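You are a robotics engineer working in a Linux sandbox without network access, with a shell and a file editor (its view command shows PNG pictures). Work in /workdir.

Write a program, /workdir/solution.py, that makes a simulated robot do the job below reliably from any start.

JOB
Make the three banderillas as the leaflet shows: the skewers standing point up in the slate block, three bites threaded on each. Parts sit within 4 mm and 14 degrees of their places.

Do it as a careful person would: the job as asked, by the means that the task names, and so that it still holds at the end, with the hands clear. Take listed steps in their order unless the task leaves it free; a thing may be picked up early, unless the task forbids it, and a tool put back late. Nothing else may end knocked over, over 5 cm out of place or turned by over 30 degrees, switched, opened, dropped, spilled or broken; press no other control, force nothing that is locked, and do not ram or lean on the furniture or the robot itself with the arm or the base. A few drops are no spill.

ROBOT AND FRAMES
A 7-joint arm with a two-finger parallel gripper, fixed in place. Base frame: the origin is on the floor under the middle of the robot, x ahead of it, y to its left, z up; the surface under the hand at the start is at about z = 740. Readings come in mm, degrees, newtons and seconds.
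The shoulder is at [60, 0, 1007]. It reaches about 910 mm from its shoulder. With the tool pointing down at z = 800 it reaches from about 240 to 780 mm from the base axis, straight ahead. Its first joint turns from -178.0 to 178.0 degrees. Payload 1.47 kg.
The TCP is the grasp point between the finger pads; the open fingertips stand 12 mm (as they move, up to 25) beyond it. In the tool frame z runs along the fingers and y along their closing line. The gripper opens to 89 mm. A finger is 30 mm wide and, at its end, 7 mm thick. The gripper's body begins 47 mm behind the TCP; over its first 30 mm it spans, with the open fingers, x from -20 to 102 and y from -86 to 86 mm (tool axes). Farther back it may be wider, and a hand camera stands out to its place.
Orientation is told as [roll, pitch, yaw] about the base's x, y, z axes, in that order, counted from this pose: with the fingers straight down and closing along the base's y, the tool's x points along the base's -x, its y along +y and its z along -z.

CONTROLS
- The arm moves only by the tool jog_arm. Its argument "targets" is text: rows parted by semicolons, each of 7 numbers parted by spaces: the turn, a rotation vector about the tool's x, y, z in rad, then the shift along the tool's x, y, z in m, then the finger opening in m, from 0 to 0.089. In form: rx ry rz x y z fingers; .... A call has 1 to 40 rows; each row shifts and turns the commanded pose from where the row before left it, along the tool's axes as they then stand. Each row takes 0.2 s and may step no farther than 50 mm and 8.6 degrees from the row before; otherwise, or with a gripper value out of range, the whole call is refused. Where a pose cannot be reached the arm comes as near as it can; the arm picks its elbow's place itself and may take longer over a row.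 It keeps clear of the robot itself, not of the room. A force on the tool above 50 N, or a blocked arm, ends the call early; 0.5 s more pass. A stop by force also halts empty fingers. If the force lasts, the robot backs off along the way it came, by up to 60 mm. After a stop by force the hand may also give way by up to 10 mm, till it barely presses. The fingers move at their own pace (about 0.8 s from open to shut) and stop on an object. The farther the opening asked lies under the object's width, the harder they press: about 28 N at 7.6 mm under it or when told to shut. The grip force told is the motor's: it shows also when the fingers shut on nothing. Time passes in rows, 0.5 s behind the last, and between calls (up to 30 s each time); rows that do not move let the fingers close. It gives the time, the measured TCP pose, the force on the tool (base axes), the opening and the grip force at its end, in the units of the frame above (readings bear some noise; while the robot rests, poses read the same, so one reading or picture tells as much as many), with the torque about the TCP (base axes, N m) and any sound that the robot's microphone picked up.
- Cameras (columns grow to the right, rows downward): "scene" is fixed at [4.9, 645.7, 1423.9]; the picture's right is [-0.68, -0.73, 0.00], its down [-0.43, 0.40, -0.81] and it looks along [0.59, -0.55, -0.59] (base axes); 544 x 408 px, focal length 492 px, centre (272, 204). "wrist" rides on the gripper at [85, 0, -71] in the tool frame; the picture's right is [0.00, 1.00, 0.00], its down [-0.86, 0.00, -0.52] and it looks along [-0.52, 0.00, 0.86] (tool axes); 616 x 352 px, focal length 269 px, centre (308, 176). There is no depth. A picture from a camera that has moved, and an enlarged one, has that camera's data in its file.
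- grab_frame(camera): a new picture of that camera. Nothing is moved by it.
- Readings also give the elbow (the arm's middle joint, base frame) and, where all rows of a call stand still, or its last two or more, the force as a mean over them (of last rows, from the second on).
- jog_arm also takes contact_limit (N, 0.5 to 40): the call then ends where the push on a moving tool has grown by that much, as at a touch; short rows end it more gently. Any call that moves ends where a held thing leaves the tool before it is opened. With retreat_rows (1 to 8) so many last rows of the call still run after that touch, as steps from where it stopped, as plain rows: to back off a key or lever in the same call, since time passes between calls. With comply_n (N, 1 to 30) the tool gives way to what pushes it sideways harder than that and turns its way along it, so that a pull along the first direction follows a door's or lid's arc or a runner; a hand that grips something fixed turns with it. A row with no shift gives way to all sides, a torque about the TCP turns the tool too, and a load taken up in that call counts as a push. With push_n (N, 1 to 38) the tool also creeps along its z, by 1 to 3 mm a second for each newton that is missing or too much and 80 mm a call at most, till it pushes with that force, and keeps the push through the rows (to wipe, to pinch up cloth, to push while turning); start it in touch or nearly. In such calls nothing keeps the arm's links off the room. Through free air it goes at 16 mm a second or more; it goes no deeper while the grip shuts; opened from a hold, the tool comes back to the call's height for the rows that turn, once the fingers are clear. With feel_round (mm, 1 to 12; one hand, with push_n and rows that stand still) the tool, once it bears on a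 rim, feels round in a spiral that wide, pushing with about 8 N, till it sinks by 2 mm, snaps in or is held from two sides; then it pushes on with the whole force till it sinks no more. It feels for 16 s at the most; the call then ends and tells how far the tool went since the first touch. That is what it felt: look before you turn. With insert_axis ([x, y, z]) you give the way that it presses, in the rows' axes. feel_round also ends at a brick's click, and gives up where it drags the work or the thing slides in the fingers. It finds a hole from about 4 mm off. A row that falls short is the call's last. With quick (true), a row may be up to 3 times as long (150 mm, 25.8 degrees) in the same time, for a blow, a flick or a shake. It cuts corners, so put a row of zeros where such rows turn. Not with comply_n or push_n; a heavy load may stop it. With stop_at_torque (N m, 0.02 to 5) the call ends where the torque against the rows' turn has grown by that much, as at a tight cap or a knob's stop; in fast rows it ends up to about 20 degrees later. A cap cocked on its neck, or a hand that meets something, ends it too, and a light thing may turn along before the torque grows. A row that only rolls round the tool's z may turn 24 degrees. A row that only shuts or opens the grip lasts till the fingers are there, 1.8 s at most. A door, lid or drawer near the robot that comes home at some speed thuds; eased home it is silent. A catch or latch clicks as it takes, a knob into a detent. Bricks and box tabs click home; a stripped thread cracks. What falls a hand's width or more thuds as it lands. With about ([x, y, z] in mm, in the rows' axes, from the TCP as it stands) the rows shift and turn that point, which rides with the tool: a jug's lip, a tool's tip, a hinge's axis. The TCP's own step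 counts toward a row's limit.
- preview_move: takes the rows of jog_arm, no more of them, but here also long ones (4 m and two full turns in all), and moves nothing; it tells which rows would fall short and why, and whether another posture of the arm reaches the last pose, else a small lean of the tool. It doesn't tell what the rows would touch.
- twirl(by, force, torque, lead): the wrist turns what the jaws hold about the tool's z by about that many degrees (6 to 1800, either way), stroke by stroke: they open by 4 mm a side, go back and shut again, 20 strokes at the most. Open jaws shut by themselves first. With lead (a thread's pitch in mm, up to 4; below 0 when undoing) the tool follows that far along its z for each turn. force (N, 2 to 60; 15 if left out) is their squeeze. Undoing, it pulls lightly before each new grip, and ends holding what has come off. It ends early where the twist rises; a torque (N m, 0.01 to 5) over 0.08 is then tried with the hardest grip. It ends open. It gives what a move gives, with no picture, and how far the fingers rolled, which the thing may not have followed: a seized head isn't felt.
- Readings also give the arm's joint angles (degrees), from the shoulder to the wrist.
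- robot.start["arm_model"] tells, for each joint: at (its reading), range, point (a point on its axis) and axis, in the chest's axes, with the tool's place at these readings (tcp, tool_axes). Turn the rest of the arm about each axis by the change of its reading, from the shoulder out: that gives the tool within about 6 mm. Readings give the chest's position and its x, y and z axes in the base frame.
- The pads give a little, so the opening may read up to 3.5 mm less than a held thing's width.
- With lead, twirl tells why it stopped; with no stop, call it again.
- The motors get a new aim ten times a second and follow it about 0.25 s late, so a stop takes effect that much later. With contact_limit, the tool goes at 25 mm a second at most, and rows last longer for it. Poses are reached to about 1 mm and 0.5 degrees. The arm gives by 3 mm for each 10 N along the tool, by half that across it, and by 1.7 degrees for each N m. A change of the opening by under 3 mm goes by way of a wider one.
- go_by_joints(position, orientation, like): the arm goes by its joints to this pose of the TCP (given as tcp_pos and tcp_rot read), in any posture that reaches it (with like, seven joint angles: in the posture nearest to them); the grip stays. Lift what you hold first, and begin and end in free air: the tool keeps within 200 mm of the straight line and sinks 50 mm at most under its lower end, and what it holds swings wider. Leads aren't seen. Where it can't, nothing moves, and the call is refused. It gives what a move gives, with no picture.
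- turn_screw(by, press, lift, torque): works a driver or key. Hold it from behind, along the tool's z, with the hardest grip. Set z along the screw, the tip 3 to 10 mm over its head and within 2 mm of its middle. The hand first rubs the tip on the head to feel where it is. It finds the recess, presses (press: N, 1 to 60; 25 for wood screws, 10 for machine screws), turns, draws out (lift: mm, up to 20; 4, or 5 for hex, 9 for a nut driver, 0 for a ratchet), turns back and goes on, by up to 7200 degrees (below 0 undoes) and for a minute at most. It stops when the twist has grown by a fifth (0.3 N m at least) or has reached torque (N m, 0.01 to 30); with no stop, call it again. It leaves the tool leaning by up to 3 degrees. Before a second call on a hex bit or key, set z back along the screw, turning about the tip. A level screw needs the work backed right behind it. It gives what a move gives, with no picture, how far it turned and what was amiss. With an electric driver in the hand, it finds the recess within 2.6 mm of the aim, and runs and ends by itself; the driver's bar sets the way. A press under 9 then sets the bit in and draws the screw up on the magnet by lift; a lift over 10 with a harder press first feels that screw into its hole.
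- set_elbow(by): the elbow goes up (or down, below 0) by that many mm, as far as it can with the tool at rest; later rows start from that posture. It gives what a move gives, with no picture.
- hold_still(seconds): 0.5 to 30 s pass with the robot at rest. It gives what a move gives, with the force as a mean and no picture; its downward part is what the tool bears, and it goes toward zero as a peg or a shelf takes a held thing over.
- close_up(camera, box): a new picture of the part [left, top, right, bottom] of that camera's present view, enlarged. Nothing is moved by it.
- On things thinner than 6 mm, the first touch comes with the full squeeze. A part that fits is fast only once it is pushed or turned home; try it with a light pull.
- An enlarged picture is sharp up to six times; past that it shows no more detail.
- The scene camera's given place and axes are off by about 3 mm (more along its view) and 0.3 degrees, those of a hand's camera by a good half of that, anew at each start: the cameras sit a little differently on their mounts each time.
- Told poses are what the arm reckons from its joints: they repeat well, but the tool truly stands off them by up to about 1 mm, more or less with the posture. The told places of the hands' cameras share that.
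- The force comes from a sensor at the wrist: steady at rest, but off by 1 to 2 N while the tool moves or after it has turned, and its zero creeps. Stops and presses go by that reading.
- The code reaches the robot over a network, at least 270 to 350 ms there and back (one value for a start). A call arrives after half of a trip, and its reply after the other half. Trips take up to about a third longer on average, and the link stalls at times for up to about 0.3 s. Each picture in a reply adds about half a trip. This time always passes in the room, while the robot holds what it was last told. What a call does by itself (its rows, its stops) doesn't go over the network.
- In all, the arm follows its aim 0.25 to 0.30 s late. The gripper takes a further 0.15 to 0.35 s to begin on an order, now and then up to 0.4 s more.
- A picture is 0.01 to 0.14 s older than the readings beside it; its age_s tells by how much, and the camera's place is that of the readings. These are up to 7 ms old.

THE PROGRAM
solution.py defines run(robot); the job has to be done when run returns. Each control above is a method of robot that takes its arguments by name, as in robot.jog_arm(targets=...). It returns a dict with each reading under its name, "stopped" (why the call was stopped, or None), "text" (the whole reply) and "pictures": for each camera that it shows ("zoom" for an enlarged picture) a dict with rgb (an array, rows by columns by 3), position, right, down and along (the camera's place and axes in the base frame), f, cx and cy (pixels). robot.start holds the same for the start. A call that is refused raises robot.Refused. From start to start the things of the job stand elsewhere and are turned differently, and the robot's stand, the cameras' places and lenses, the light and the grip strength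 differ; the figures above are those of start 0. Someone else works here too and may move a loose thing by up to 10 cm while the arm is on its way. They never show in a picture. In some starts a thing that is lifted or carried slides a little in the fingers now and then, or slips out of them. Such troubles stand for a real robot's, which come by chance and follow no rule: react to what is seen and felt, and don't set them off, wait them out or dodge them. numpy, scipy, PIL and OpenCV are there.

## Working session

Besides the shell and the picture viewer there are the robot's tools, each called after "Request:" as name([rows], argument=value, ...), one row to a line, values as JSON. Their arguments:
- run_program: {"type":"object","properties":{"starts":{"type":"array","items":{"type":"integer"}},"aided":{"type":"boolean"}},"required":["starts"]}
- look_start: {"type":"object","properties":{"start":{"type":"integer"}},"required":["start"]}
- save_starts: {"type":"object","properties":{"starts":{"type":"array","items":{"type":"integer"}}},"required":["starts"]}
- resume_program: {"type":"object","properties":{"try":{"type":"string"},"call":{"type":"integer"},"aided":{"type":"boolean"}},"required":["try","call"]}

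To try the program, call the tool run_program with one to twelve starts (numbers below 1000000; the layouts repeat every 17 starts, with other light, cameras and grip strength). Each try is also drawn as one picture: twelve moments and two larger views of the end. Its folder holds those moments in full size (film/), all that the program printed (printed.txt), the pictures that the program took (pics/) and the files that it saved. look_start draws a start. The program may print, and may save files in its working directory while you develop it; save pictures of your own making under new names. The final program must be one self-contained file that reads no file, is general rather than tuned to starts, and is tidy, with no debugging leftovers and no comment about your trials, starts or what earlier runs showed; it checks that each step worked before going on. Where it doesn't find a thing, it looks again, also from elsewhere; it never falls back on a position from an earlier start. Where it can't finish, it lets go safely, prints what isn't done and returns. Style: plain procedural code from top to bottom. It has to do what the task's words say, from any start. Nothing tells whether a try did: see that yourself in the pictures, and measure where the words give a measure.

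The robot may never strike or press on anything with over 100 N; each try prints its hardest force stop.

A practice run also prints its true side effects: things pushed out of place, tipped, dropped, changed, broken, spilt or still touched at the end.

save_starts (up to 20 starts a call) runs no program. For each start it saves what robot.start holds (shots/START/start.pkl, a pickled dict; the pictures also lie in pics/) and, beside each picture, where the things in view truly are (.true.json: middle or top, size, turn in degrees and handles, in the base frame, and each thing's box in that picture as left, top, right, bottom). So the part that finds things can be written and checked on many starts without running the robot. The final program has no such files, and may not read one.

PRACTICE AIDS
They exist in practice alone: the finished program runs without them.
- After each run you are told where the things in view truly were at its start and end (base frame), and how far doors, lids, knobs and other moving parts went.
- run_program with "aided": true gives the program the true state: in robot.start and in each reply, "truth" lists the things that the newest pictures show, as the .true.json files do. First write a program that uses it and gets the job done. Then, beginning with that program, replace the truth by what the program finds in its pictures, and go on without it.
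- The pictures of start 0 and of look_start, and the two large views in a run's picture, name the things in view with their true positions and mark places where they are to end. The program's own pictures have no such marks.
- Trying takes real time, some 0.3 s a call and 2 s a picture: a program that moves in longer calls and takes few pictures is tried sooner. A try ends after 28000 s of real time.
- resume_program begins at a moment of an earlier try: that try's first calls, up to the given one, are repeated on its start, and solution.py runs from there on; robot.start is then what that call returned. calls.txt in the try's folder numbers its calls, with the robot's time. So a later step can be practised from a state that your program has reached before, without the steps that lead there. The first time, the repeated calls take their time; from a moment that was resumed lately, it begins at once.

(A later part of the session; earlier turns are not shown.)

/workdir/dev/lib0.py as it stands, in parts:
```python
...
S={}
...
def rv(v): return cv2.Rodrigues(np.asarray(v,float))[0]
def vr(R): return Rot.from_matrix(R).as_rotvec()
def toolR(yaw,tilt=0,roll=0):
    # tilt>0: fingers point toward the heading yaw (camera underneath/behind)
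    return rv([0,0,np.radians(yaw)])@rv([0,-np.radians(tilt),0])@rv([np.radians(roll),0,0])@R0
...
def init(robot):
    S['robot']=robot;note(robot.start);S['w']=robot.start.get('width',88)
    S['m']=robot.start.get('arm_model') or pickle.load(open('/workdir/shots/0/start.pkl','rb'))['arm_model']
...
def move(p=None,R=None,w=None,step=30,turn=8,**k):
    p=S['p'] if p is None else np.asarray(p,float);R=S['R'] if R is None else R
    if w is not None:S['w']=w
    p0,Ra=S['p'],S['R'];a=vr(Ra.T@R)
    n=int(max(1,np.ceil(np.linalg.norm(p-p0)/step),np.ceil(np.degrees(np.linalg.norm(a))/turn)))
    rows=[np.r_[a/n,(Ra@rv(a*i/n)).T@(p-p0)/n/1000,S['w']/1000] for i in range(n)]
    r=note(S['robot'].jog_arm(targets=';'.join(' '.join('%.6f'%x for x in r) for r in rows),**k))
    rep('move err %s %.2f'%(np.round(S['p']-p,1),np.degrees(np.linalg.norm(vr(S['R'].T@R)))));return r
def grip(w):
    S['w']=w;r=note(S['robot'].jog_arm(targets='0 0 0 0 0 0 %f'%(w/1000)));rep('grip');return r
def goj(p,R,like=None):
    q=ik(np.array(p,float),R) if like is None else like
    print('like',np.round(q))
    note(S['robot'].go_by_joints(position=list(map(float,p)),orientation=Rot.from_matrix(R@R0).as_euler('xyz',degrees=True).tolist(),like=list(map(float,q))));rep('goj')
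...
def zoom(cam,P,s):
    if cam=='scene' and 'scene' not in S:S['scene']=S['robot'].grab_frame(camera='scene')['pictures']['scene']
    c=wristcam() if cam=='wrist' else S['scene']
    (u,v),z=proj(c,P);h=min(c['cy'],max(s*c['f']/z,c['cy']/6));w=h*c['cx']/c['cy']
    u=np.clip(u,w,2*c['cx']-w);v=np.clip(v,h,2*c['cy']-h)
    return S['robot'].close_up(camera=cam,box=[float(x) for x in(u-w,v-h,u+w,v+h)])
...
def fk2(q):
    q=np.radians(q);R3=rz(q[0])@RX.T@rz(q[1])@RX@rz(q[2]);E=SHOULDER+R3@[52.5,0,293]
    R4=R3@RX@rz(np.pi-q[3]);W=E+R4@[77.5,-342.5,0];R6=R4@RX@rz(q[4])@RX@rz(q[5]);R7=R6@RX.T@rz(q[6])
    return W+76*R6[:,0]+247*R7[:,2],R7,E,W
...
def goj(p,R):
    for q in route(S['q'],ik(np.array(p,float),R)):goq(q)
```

View /workdir/pics/a.png

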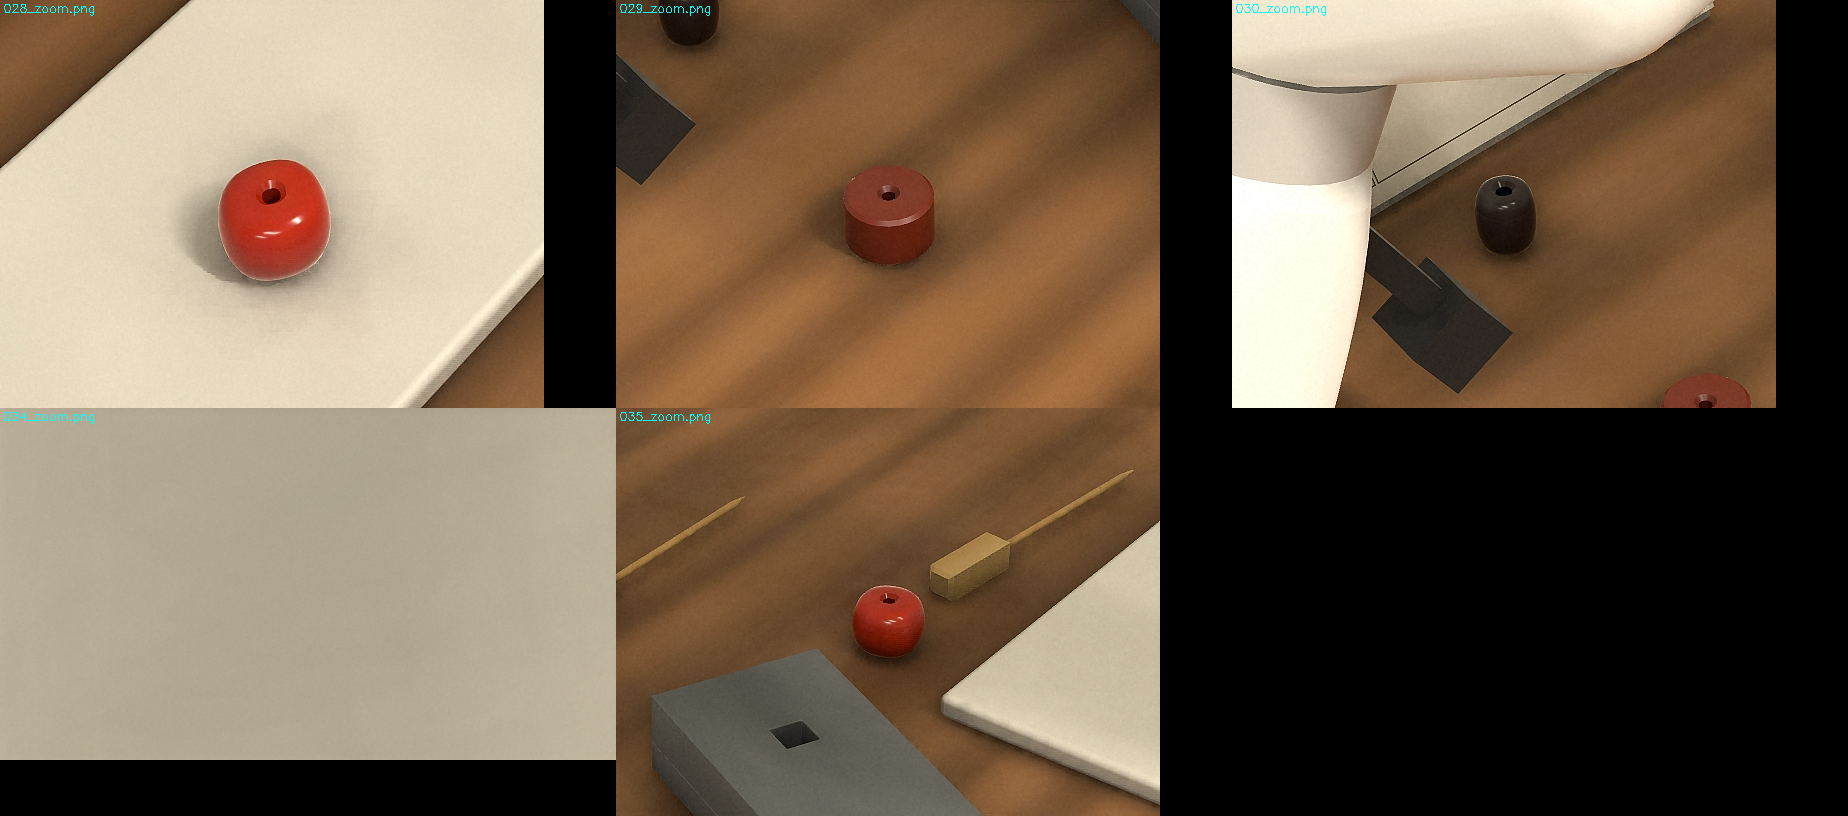

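```bash
cd /workdir; python3 - <<'E'
import sys,re;sys.path.insert(0,'/workdir/dev')
from lib0 import *
q=None
def st(a,b,tag):
    F=[fk2(a+(b-a)*t) for t in np.linspace(0,1,21)];P=np.array([f[0] for f in F]);L=np.linspace(P[0],P[-1],21)
    tl=[np.degrees(np.arccos(-f[1][2,2])) for f in F]
    G=np.array([f[1][2] for f in F]);ang=lambda u,v:np.degrees(np.arccos(np.clip(u@v,-1,1)))
    print(tag,'dev %.0f sink %.0f rise %.0f tilt %.0f %.0f max %.0f min %.0f grav %.0f %.0f'%(np.linalg.norm(P-L,axis=1).max(),min(P[0,2],P[-1,2])-P[:,2].min(),P[:,2].max()-max(P[0,2],P[-1,2]),tl[0],tl[-1],max(tl),min(tl),ang(G,G[0]).max(),ang(G[-1],G[0])),abs(a-b).max())
for l in open('runs/013_start1/printed.txt'):
    if 'REF' in l:
        b=np.array(re.findall(r'\[(.*?)\]',l)[1].split(),float);st(q,b,'REF')
    m=re.search(r' q \[(.*?)\]',l)
    if m:
        b=np.array(m.group(1).split(','),float)
        if l.startswith('goq'):st(q,b,'ok ')
        q=b
E
```

```text
ok  dev 42 sink 0 rise 0 tilt 25 0 max 25 min 0 grav 26 25 114.0
ok  dev 126 sink 0 rise 21 tilt 0 45 max 46 min 0 grav 46 45 104.0
ok  dev 46 sink 0 rise 26 tilt 45 45 max 45 min 32 grav 13 1 187.0
ok  dev 12 sink 0 rise 1 tilt 45 45 max 46 min 45 grav 1 1 30.0
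ok  dev 7 sink 0 rise 0 tilt 45 45 max 45 min 44 grav 1 1 24.0
ok  dev 21 sink 6 rise 0 tilt 45 26 max 45 min 22 grav 25 24 65.0
ok  dev 22 sink 0 rise 0 tilt 26 45 max 45 min 26 grav 23 23 64.0
REF dev 72 sink 0 rise 46 tilt 45 45 max 55 min 45 grav 10 0 103.0
REF dev 139 sink 0 rise 85 tilt 45 45 max 63 min 45 grav 19 0 124.0
ok  dev 37 sink 0 rise 5 tilt 45 61 max 61 min 45 grav 16 16 69.0
ok  dev 63 sink 0 rise 22 tilt 61 45 max 63 min 45 grav 16 16 69.0
ok  dev 74 sink 0 rise 28 tilt 45 67 max 70 min 45 grav 29 27 76.0
ok  dev 35 sink 0 rise 11 tilt 67 55 max 67 min 55 grav 29 29 75.0
REF dev 45 sink 0 rise 0 tilt 55 49 max 55 min 48 grav 18 18 77.0
ok  dev 33 sink 0 rise 0 tilt 55 45 max 55 min 44 grav 17 17 48.0
ok  dev 39 sink 16 rise 0 tilt 45 65 max 65 min 43 grav 32 32 51.0
ok  dev 15 sink 0 rise 2 tilt 65 65 max 66 min 65 grav 2 1 37.0
ok  dev 16 sink 0 rise 11 tilt 65 65 max 67 min 65 grav 3 0 25.0
ok  dev 10 sink 0 rise 0 tilt 65 34 max 65 min 34 grav 31 31 36.0
ok  dev 13 sink 6 rise 0 tilt 34 34 max 34 min 29 grav 13 13 38.0
REF dev 44 sink 4 rise 0 tilt 34 65 max 65 min 34 grav 38 38 73.0
REF dev 102 sink 0 rise 3 tilt 34 65 max 65 min 34 grav 38 38 95.0
ok  dev 51 sink 0 rise 3 tilt 34 56 max 56 min 34 grav 22 22 66.0
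ok  dev 64 sink 0 rise 18 tilt 56 66 max 66 min 56 grav 37 37 66.0
ok  dev 11 sink 0 rise 4 tilt 66 65 max 67 min 65 grav 1 1 38.0
ok  dev 25 sink 0 rise 12 tilt 65 65 max 68 min 65 grav 4 0 48.0
```

```bash
cd /workdir; python3 - <<'E' | sort -k3 -n
import sys,re;sys.path.insert(0,'/workdir/dev')
from lib0 import *
q=None
def st(a,b,tag):
    ts=np.linspace(0,1,21)
    F=[fk2(a+(b-a)*t) for t in ts];Rs=[f[1] for f in F];v=vr(Rs[0].T@Rs[-1]);n=lambda A,B:np.degrees(np.linalg.norm(vr(A.T@B)))
    print(tag,'slerpdev %.0f'%max(n(R,Rs[0]@rv(v*t)) for R,t in zip(Rs,ts)),'geo %.0f len %.0f'%(n(Rs[0],Rs[-1]),sum(n(A,B) for A,B in zip(Rs,Rs[1:]))),(b-a).astype(int),b.astype(int))
for l in open('runs/013_start1/printed.txt'):
    if 'REF' in l:
        b=np.array(re.findall(r'\[(.*?)\]',l)[1].split(),float);st(q,b,'REF')
    m=re.search(r' q \[(.*?)\]',l)
    if m:
        b=np.array(m.group(1).split(','),float)
        if l.startswith('goq'):st(q,b,'ok ')
        q=b
E
```

```text
ok  slerpdev 1 geo 30 len 30 [ -5   9  -8 -12 -19  30 -14] [  -3   -4  -13  136   59   52 -116]
ok  slerpdev 1 geo 31 len 31 [-19  15  16 -19 -16  24 -13] [ -22   11    3  117   43   76 -129]
ok  slerpdev 2 geo 29 len 29 [ -1  20  10 -38 -26 -17  13] [ -32   51    9   80 -131  -88   46]
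ok  slerpdev 2 geo 30 len 30 [ 20  18 -21 -25 -21  23  -3] [ -25   21   -1  112   55   90 -139]
ok  slerpdev 2 geo 30 len 31 [-32  15  19 -15 -37  26   4] [ -45    3   20  137   76   67 -136]
ok  slerpdev 4 geo 25 len 27 [ 14 -25  -7  48  37  25 -17] [-18  26   2 128 -94 -63  29]
ok  slerpdev 4 geo 30 len 31 [ 18  -9  -5  18 -15 -38  36] [  2 -18  -1 150  27  16 -69]
ok  slerpdev 4 geo 39 len 41 [  9 -30   5  20 -13 -36  34] [ -16   -9    4  132   42   54 -105]
ok  slerpdev 6 geo 30 len 34 [-19  14  -9  -9 -69 -34  26] [-21   2  -8 152 -69 -48  26]
ok  slerpdev 6 geo 32 len 34 [ 11 -17  24  10  75  27 -51] [-18 -13  25 165  14 -28 -50]
ok  slerpdev 6 geo 48 len 50 [  2   3   0  19 -21 -45  64] [ -2 -12   1 161   0 -14   0]
ok  slerpdev 7 geo 17 len 24 [ 13  -7 -14 -13  48  34 -43] [ -5 -20  11 152  62   6 -93]
REF slerpdev 8 geo 20 len 27 [ -7  -7  13 -16  77  26 -51] [ -25  -20   38  149   91   -2 -101]
ok  slerpdev 8 geo 107 len 109 [ -15  -54   -5   57  -20   14 -114] [ 16  -4  -3 119   0  65  13]
ok  slerpdev 9 geo 32 len 38 [ -8   8 -10   0  51  35 -47] [ -13  -12    1  152  113   41 -140]
ok  slerpdev 9 geo 54 len 58 [ 18 -26  -2  25 -22 -45  65] [ -4 -15   1 142  21  31 -64]
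ok  slerpdev 9 geo 68 len 71 [  1  39   6 -69 -68 -33  25] [ -20   41   -2   83 -137  -81   51]
REF slerpdev 10 geo 31 len 38 [ -14   17  -12  -25 -103  -24   60] [ -16    5  -11  136 -103  -38   60]
ok  slerpdev 10 geo 22 len 32 [-14   4  -1  12 -66 -43  51] [-12 -14  -2 162 -39 -27 -18]
ok  slerpdev 10 geo 49 len 54 [-19  45   1 -44 -66 -44  51] [ -31   31   -1  118 -105  -71   33]
REF slerpdev 12 geo 52 len 58 [ -2  23   1  17 -27 -73  69] [  0   5   0 167   0 -57   0]
ok  slerpdev 14 geo 29 len 46 [ -51    9   58    0  182   14 -187] [   2  -13   -5  148   78   22 -102]
ok  slerpdev 14 geo 62 len 70 [ -9 -37   3  72  76  26 -50] [-29   4   1 155 -61 -55   1]
REF slerpdev 20 geo 61 len 76 [ -23   35   -3  -50 -124  -45   57] [ -25   23   -2  111 -124  -59   57]
ok  slerpdev 24 geo 45 len 69 [  37  -18  -60   29 -104  -57   72] [  53  -22  -63  148 -104    8   85]
REF slerpdev 25 geo 39 len 67 [-30  32  -2   0 -95 -75  85] [-28  14  -3 150 -68 -59  16]
```

```bash
cd /workdir; df -h . | tail -1; cat > dev/rec.py <<'E'
import pickle,cv2,time
class Rec:
    """Proxy that logs every call and reply."""
    def __init__(s,robot):
        s.r=robot;s.start=robot.start;s.Refused=robot.Refused;s.f=open('log.pkl','wb');s.tag=None;s.n=0;s.put('start',{},robot.start)
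    def put(s,name,k,r):
        r=dict(r);r['pictures']={c:dict(p,rgb=cv2.imencode('.png',p['rgb'])[1]) for c,p in r.get('pictures',{}).items()}
        pickle.dump((name,k,r,s.tag() if callable(s.tag) else s.tag),s.f);s.f.flush()
    def __getattr__(s,name):
        def call(**k):
            s.n+=1
            try:r=getattr(s.r,name)(**k)
            except s.Refused as e:
                s.put(name,k,{'refused':str(e)});raise
            s.put(name,k,r);return r
        return call
def load(path):
    f=open(path+'/log.pkl','rb')
    while True:
        try:name,k,r,tag=pickle.load(f)
        except EOFError:return
        for p in r.get('pictures',{}).values():p['rgb']=cv2.imdecode(p['rgb'],1)
        yield name,k,r,tag
E
cat > solution.py <<'E'
import sys;sys.path.insert(0,'/workdir/dev')
import lib0
from lib0 import *
from rec import Rec
lib0.rep=lambda *a:None
def run(robot):
    robot=Rec(robot);init(robot);S['w']=89
    seen={}
    for az in (-15,15,45):
        a=np.radians(az)
        goj([60+400*np.cos(a),400*np.sin(a),1060],toolR(180+az,-45))
        if az==-15:
            robot.tag='fingers89';robot.close_up(camera='wrist',box=[154,176,462,352])
            grip(50);robot.tag='fingers50';robot.close_up(camera='wrist',box=[205,176,411,294]);grip(8)
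        robot.tag='survey';r=robot.grab_frame(camera='wrist')
        for t in r['truth']:
            c=t['centre'];k=(t['name'],tuple(c))
            if t['name']=='slate block':sl=t
            if t['size'][0]<40 and k not in seen and (az==45 or np.degrees(np.arctan2(c[1],c[0]-60))<az+15):
                seen[k]=t;robot.tag=('far',t);zoom('wrist',c,75 if t['name']=='skewer' else 40)
    grip(40)
    c=np.array(sl['centre']);az=np.degrees(np.arctan2(c[1],c[0]-60))
    for y in(-90,0,90):
        R=toolR(180+az+y,-30)
        try:goj(c+[0,0,190]-55*R[:,2],R)
        except Exception as e:print(e);continue
        robot.tag='slate';robot.grab_frame(camera='wrist');zoom('wrist',c,90)
    T=[t for t in seen.values() if t['centre'][0]<725]
    T.sort(key=lambda t:-(45<t['tilt']<135 and t['name']!='skewer')*2-(t['foot_top_z'][0]>745)-(t['name'] in('cocktail onion','black olive'))*.7-np.random.rand())
    for t in T[:3]:
        c=np.array(t['centre']);R=toolR(180+np.degrees(np.arctan2(c[1],c[0]-60)),-25)
        try:
            goj(c+[0,0,130]-60*R[:,2],R);move(c+[0,0,25]-60*R[:,2],R)
            robot.tag='hover';robot.grab_frame(camera='wrist');robot.tag=('near',t);zoom('wrist',c,25)
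            move(c+[0,0,130]-60*R[:,2],R)
        except Exception as e:print(e)
E
```

```text
/dev/vda        252G  1.5G   80G   2% /
```

Request:
run_program(starts=[20,24,25,26,29,30,32,33], aided=true)

```text
start 20: the program ran to its end; ended at 54 s after 47 calls; force stops 0; side effects: none; picture: runs/014_start20/film.png
truly, at the start (base frame, mm): slate block middle [548.0, -29.0, 756.0], turned -99.0 degrees; skewer middle [699.0, 242.0, 746.0], turned 85.0 degrees; cheese cube middle [692.0, 9.0, 750.0], turned -2.0 degrees; cherry pepper middle [754.0, 198.0, 750.0], turned 157.0 degrees; green olive middle [434.0, 62.0, 753.0], turned 58.0 degrees; skewer middle [751.0, -218.0, 746.0], turned 81.0 degrees; chorizo piece middle [644.0, 35.0, 749.0], turned -125.0 degrees; cocktail onion middle [729.0, 55.0, 749.0], turned -85.0 degrees; black olive middle [659.0, -73.0, 751.0], turned 30.0 degrees; skewer middle [670.0, -345.0, 746.0], turned 83.0 degrees; cheese cube middle [636.0, -305.0, 751.0], turned 139.0 degrees; cherry pepper middle [742.0, -87.0, 750.0], turned -53.0 degrees; green olive middle [721.0, -216.0, 750.0], turned 9.0 degrees; small board middle [595.0, 240.0, 745.0], turned -90.0 degrees; leaflet middle [891.0, -7.0, 873.0], turned -89.0 degrees; small board middle [539.0, -303.0, 745.0], turned -67.0 degrees
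truly, at the end (base frame, mm): slate block middle [548.0, -29.0, 756.0], turned -99.0 degrees; skewer middle [699.0, 242.0, 746.0], turned 85.0 degrees; cheese cube middle [692.0, 9.0, 750.0], turned -2.0 degrees; cherry pepper middle [754.0, 198.0, 750.0], turned 157.0 degrees; green olive middle [434.0, 62.0, 753.0], turned 58.0 degrees; skewer middle [751.0, -218.0, 746.0], turned 81.0 degrees; chorizo piece middle [644.0, 35.0, 749.0], turned -125.0 degrees; cocktail onion middle [729.0, 55.0, 749.0], turned -85.0 degrees; black olive middle [659.0, -73.0, 751.0], turned 30.0 degrees; skewer middle [670.0, -345.0, 746.0], turned 83.0 degrees; cheese cube middle [636.0, -305.0, 751.0], turned 139.0 degrees; cherry pepper middle [742.0, -87.0, 750.0], turned -53.0 degrees; green olive middle [721.0, -216.0, 750.0], turned 9.0 degrees; leaflet middle [891.0, -7.0, 873.0], turned -89.0 degrees; small board middle [539.0, -303.0, 745.0], turned -67.0 degrees; small board middle [595.0, 240.0, 745.0], turned -90.0 degrees

start 24: the program ran to its end; ended at 54 s after 47 calls; force stops 0; side effects: none; picture: runs/014_start24/film.png
truly, at the start (base frame, mm): slate block middle [423.0, 152.0, 756.0], turned 145.0 degrees; skewer middle [599.0, 309.0, 746.0], turned 82.0 degrees; cheese cube middle [541.0, 450.0, 751.0], turned -56.0 degrees; cherry pepper middle [670.0, 357.0, 750.0], turned -163.0 degrees; green olive middle [613.0, 623.0, 753.0], turned 121.0 degrees; skewer middle [783.0, -46.0, 746.0], turned 90.0 degrees; chorizo piece middle [720.0, 144.0, 749.0], turned -76.0 degrees; cocktail onion middle [576.0, 54.0, 749.0], turned 76.0 degrees; black olive middle [783.0, 100.0, 751.0], turned -151.0 degrees; skewer middle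 [742.0, -109.0, 746.0], turned 94.0 degrees; cheese cube middle [654.0, 136.0, 750.0], turned 115.0 degrees; cherry pepper middle [832.0, -72.0, 750.0], turned 57.0 degrees; green olive middle [736.0, 30.0, 753.0], turned -134.0 degrees; small board middle [595.0, -80.0, 745.0], turned -90.0 degrees
truly, at the end (base frame, mm): slate block middle [423.0, 152.0, 756.0], turned 145.0 degrees; skewer middle [599.0, 309.0, 746.0], turned 82.0 degrees; cheese cube middle [541.0, 450.0, 751.0], turned -56.0 degrees; cherry pepper middle [670.0, 357.0, 750.0], turned -163.0 degrees; green olive middle [613.0, 623.0, 753.0], turned 121.0 degrees; skewer middle [783.0, -46.0, 746.0], turned 90.0 degrees; chorizo piece middle [720.0, 144.0, 749.0], turned -76.0 degrees; cocktail onion middle [576.0, 54.0, 749.0], turned 76.0 degrees; black olive middle [783.0, 100.0, 751.0], turned -151.0 degrees; cheese cube middle [654.0, 136.0, 750.0], turned 115.0 degrees; cherry pepper middle [832.0, -72.0, 750.0], turned 57.0 degrees; green olive middle [736.0, 30.0, 753.0], turned -134.0 degrees; small board middle [465.0, 482.0, 745.0], turned -112.0 degrees; leaflet middle [913.0, 272.0, 873.0], turned -89.0 degrees; small board middle [595.0, -80.0, 745.0], turned -90.0 degrees

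start 25: the program ran to its end; ended at 57 s after 47 calls; force stops 0; side effects: none; picture: runs/014_start25/film.png
truly, at the start (base frame, mm): slate block middle [445.0, 49.0, 756.0], turned -95.0 degrees; skewer middle [700.0, 278.0, 746.0], turned 100.0 degrees; cheese cube middle [610.0, 240.0, 750.0], turned -171.0 degrees; cherry pepper middle [573.0, 411.0, 760.0], turned 109.0 degrees; green olive middle [461.0, 385.0, 753.0], turned -34.0 degrees; skewer middle [812.0, -88.0, 746.0], turned 121.0 degrees; chorizo piece middle [791.0, 47.0, 749.0], turned -39.0 degrees; cocktail onion middle [634.0, 376.0, 759.0], turned 51.0 degrees; black olive middle [507.0, -175.0, 749.0], turned 83.0 degrees; skewer middle [709.0, -71.0, 746.0], turned 102.0 degrees; cheese cube middle [717.0, 99.0, 750.0], turned 114.0 degrees; cherry pepper middle [605.0, 101.0, 750.0], turned -166.0 degrees; green olive middle [726.0, 153.0, 753.0], turned 24.0 degrees; small board middle [593.0, -110.0, 745.0], turned -88.0 degrees
truly, at the end (base frame, mm): slate block middle [445.0, 49.0, 756.0], turned -95.0 degrees; skewer middle [700.0, 278.0, 746.0], turned 100.0 degrees; cheese cube middle [610.0, 240.0, 750.0], turned -171.0 degrees; cherry pepper middle [573.0, 411.0, 760.0], turned 109.0 degrees; green olive middle [461.0, 385.0, 753.0], turned -34.0 degrees; cocktail onion middle [634.0, 376.0, 759.0], turned 51.0 degrees; black olive middle [507.0, -175.0, 749.0], turned 83.0 degrees; skewer middle [709.0, -71.0, 746.0], turned 102.0 degrees; cheese cube middle [717.0, 99.0, 750.0], turned 114.0 degrees; cherry pepper middle [605.0, 101.0, 750.0], turned -166.0 degrees; green olive middle [726.0, 153.0, 753.0], turned 24.0 degrees; small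 board middle [592.0, 385.0, 745.0], turned -87.0 degrees; leaflet middle [864.0, 359.0, 873.0], turned -88.0 degrees

start 26: the program ran to its end; ended at 52 s after 47 calls; force stops 0; side effects: none; picture: runs/014_start26/film.png
truly, at the start (base frame, mm): slate block middle [453.0, 137.0, 756.0], turned -65.0 degrees; skewer middle [736.0, 332.0, 746.0], turned 79.0 degrees; cheese cube middle [484.0, 401.0, 760.0], turned -150.0 degrees; cherry pepper middle [418.0, 436.0, 750.0], turned 180.0 degrees; green olive middle [665.0, 301.0, 753.0], turned 142.0 degrees; skewer middle [782.0, -154.0, 746.0], turned 104.0 degrees; chorizo piece middle [486.0, -96.0, 749.0], turned 35.0 degrees; cocktail onion middle [728.0, 148.0, 749.0], turned 176.0 degrees; black olive middle [853.0, -102.0, 751.0], turned -13.0 degrees; skewer middle [719.0, -68.0, 746.0], turned 88.0 degrees; cheese cube middle [754.0, -152.0, 751.0], turned 155.0 degrees; cherry pepper middle [641.0, -276.0, 750.0], turned 43.0 degrees; green olive middle [692.0, -153.0, 750.0], turned 161.0 degrees; small board middle [526.0, 442.0, 745.0], turned -67.0 degrees
truly, at the end (base frame, mm): slate block middle [453.0, 137.0, 756.0], turned -65.0 degrees; cheese cube middle [484.0, 401.0, 760.0], turned -150.0 degrees; cherry pepper middle [418.0, 436.0, 750.0], turned 180.0 degrees; skewer middle [782.0, -154.0, 746.0], turned 104.0 degrees; chorizo piece middle [486.0, -96.0, 749.0], turned 35.0 degrees; cocktail onion middle [728.0, 148.0, 749.0], turned 176.0 degrees; black olive middle [853.0, -102.0, 751.0], turned -13.0 degrees; skewer middle [719.0, -68.0, 746.0], turned 88.0 degrees; cheese cube middle [754.0, -152.0, 751.0], turned 155.0 degrees; cherry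 pepper middle [641.0, -276.0, 750.0], turned 43.0 degrees; green olive middle [692.0, -153.0, 750.0], turned 161.0 degrees; small board middle [595.0, -130.0, 745.0], turned -90.0 degrees; leaflet middle [878.0, 179.0, 873.0], turned -93.0 degrees

start 29: the program ran to its end; ended at 54 s after 47 calls; force stops 0; side effects: none; picture: runs/014_start29/film.png
truly, at the start (base frame, mm): slate block middle [519.0, 73.0, 756.0], turned -85.0 degrees; skewer middle [715.0, 269.0, 746.0], turned 90.0 degrees; cheese cube middle [736.0, 164.0, 750.0], turned 103.0 degrees; cherry pepper middle [464.0, 307.0, 750.0], turned -120.0 degrees; green olive middle [558.0, 457.0, 750.0], turned -174.0 degrees; skewer middle [827.0, -163.0, 746.0], turned 82.0 degrees; chorizo piece middle [363.0, -29.0, 749.0], turned -129.0 degrees; cocktail onion middle [548.0, 322.0, 759.0], turned 20.0 degrees; black olive middle [618.0, 141.0, 751.0], turned 93.0 degrees; skewer middle [709.0, -157.0, 746.0], turned 83.0 degrees; cheese cube middle [476.0, -160.0, 750.0], turned 176.0 degrees; cherry pepper middle [776.0, -70.0, 750.0], turned -41.0 degrees; green olive middle [543.0, -158.0, 763.0], turned -98.0 degrees; small board middle [596.0, -205.0, 745.0], turned -97.0 degrees; small board middle [606.0, 337.0, 745.0], turned -93.0 degrees
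truly, at the end (base frame, mm): slate block middle [519.0, 73.0, 756.0], turned -85.0 degrees; skewer middle [715.0, 269.0, 746.0], turned 90.0 degrees; cheese cube middle [736.0, 164.0, 750.0], turned 103.0 degrees; cherry pepper middle [464.0, 307.0, 750.0], turned -120.0 degrees; green olive middle [558.0, 457.0, 750.0], turned -174.0 degrees; skewer middle [827.0, -163.0, 746.0], turned 82.0 degrees; chorizo piece middle [363.0, -29.0, 749.0], turned -129.0 degrees; cocktail onion middle [548.0, 322.0, 759.0], turned 20.0 degrees; black olive middle [618.0, 141.0, 751.0], turned 93.0 degrees; skewer middle [709.0, -157.0, 746.0], turned 83.0 degrees; cheese cube middle [476.0, -160.0, 750.0], turned 176.0 degrees; cherry pepper middle [776.0, -70.0, 750.0], turned -41.0 degrees; green olive middle [543.0, -158.0, 763.0], turned -98.0 degrees; small board middle [596.0, -205.0, 745.0], turned -97.0 degrees

start 30: the program ran to its end; ended at 54 s after 47 calls; force stops 0; side effects: none; picture: runs/014_start30/film.png
truly, at the start (base frame, mm): slate block middle [558.0, 121.0, 756.0], turned -170.0 degrees; skewer middle [671.0, 466.0, 746.0], turned 73.0 degrees; cheese cube middle [473.0, 239.0, 750.0], turned 143.0 degrees; cherry pepper middle [572.0, 458.0, 760.0], turned -46.0 degrees; green olive middle [659.0, 259.0, 753.0], turned 72.0 degrees; skewer middle [767.0, -72.0, 746.0], turned 93.0 degrees; chorizo piece middle [718.0, -72.0, 753.0], turned 89.0 degrees; cocktail onion middle [617.0, 332.0, 749.0], turned -170.0 degrees; black olive middle [719.0, 92.0, 751.0], turned 19.0 degrees; skewer middle [690.0, -98.0, 746.0], turned 101.0 degrees; cheese cube middle [619.0, -130.0, 760.0], turned -118.0 degrees; cherry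 pepper middle [566.0, -150.0, 760.0], turned 50.0 degrees; green olive middle [718.0, -105.0, 753.0], turned 103.0 degrees
truly, at the end (base frame, mm): slate block middle [558.0, 121.0, 756.0], turned -170.0 degrees; skewer middle [671.0, 466.0, 746.0], turned 73.0 degrees; cheese cube middle [473.0, 239.0, 750.0], turned 143.0 degrees; cherry pepper middle [572.0, 458.0, 760.0], turned -46.0 degrees; green olive middle [659.0, 259.0, 753.0], turned 72.0 degrees; skewer middle [767.0, -72.0, 746.0], turned 93.0 degrees; chorizo piece middle [718.0, -72.0, 753.0], turned 89.0 degrees; cocktail onion middle [617.0, 332.0, 749.0], turned -170.0 degrees; black olive middle [719.0, 92.0, 751.0], turned 19.0 degrees; skewer middle [690.0, -98.0, 746.0], turned 101.0 degrees; cheese cube middle [619.0, -130.0, 760.0], turned -118.0 degrees; cherry pepper middle [566.0, -150.0, 760.0], turned 50.0 degrees; green olive middle [718.0, -105.0, 753.0], turned 103.0 degrees; small board middle [532.0, -77.0, 745.0], turned -66.0 degrees

start 32: the program ran to its end; ended at 63 s after 50 calls; force stops 0; side effects: none; picture: runs/014_start32/film.png
truly, at the start (base frame, mm): slate block middle [604.0, 16.0, 756.0], turned -1.0 degrees; skewer middle [740.0, 250.0, 746.0], turned 72.0 degrees; cheese cube middle [466.0, 251.0, 750.0], turned -70.0 degrees; cherry pepper middle [625.0, 323.0, 760.0], turned -115.0 degrees; green olive middle [760.0, 245.0, 750.0], turned 73.0 degrees; skewer middle [768.0, -118.0, 746.0], turned 86.0 degrees; chorizo piece middle [594.0, 164.0, 749.0], turned 73.0 degrees; cocktail onion middle [389.0, 91.0, 749.0], turned -165.0 degrees; black olive middle [594.0, 120.0, 751.0], turned 176.0 degrees; skewer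 middle [703.0, -122.0, 746.0], turned 76.0 degrees; cheese cube middle [723.0, 114.0, 750.0], turned -108.0 degrees; cherry pepper middle [846.0, -123.0, 750.0], turned 51.0 degrees; green olive middle [461.0, -120.0, 753.0], turned -110.0 degrees; small board middle [595.0, -180.0, 745.0], turned -90.0 degrees
truly, at the end (base frame, mm): slate block middle [604.0, 16.0, 756.0], turned -1.0 degrees; skewer middle [740.0, 250.0, 746.0], turned 72.0 degrees; cheese cube middle [466.0, 251.0, 750.0], turned -70.0 degrees; cherry pepper middle [625.0, 323.0, 760.0], turned -115.0 degrees; green olive middle [760.0, 245.0, 750.0], turned 73.0 degrees; skewer middle [768.0, -118.0, 746.0], turned 86.0 degrees; chorizo piece middle [594.0, 164.0, 749.0], turned 73.0 degrees; cocktail onion middle [389.0, 91.0, 749.0], turned -165.0 degrees; black olive middle [594.0, 120.0, 751.0], turned 176.0 degrees; skewer middle [703.0, -122.0, 746.0], turned 76.0 degrees; cheese cube middle [723.0, 114.0, 750.0], turned -108.0 degrees; cherry pepper middle [846.0, -123.0, 750.0], turned 51.0 degrees; green olive middle [461.0, -120.0, 753.0], turned -110.0 degrees; small board middle [600.0, 332.0, 745.0], turned -92.0 degrees; leaflet middle [902.0, 160.0, 873.0], turned -88.0 degrees; small board middle [595.0, -180.0, 745.0], turned -90.0 degrees

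start 33: the program ran to its end; ended at 60 s after 47 calls; force stops 0; side effects: none; picture: runs/014_start33/film.png
truly, at the start (base frame, mm): slate block middle [427.0, 131.0, 756.0], turned 90.0 degrees; skewer middle [747.0, 382.0, 746.0], turned 93.0 degrees; cheese cube middle [594.0, 418.0, 760.0], turned 77.0 degrees; cherry pepper middle [556.0, 210.0, 750.0], turned 39.0 degrees; green olive middle [637.0, 320.0, 750.0], turned 148.0 degrees; skewer middle [662.0, -70.0, 746.0], turned 93.0 degrees; chorizo piece middle [740.0, 194.0, 749.0], turned -64.0 degrees; cocktail onion middle [483.0, 423.0, 749.0], turned 133.0 degrees; black olive middle [592.0, 274.0, 751.0], turned -103.0 degrees; skewer middle [713.0, -109.0, 746.0], turned 83.0 degrees; cheese cube middle [578.0, -29.0, 760.0], turned -90.0 degrees; cherry pepper middle [646.0, 177.0, 750.0], turned -56.0 degrees; green olive middle [873.0, -95.0, 753.0], turned -13.0 degrees; small board middle [560.0, -75.0, 745.0], turned -93.0 degrees
truly, at the end (base frame, mm): slate block middle [427.0, 131.0, 756.0], turned 90.0 degrees; skewer middle [747.0, 382.0, 746.0], turned 93.0 degrees; cheese cube middle [594.0, 418.0, 760.0], turned 77.0 degrees; cherry pepper middle [556.0, 210.0, 750.0], turned 39.0 degrees; green olive middle [637.0, 320.0, 750.0], turned 148.0 degrees; skewer middle [662.0, -70.0, 746.0], turned 93.0 degrees; chorizo piece middle [740.0, 194.0, 749.0], turned -64.0 degrees; cocktail onion middle [483.0, 423.0, 749.0], turned 133.0 degrees; black olive middle [592.0, 274.0, 751.0], turned -103.0 degrees; cheese cube middle [578.0, -29.0, 760.0], turned -90.0 degrees; cherry pepper middle [646.0, 177.0, 750.0], turned -56.0 degrees; green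 olive middle [873.0, -95.0, 753.0], turned -13.0 degrees; small board middle [614.0, 445.0, 745.0], turned -89.0 degrees; leaflet middle [877.0, 204.0, 873.0], turned -92.0 degrees
```

```bash
cd /workdir; ls runs
```

```text
002_start1
003_start1
004_start1
005_start1
006_start1
007_start1
008_start1
009_start1
010_start1
011_start1
012_start1
013_start1
014_start20
014_start24
014_start25
014_start26
014_start29
014_start30
014_start32
014_start33
```

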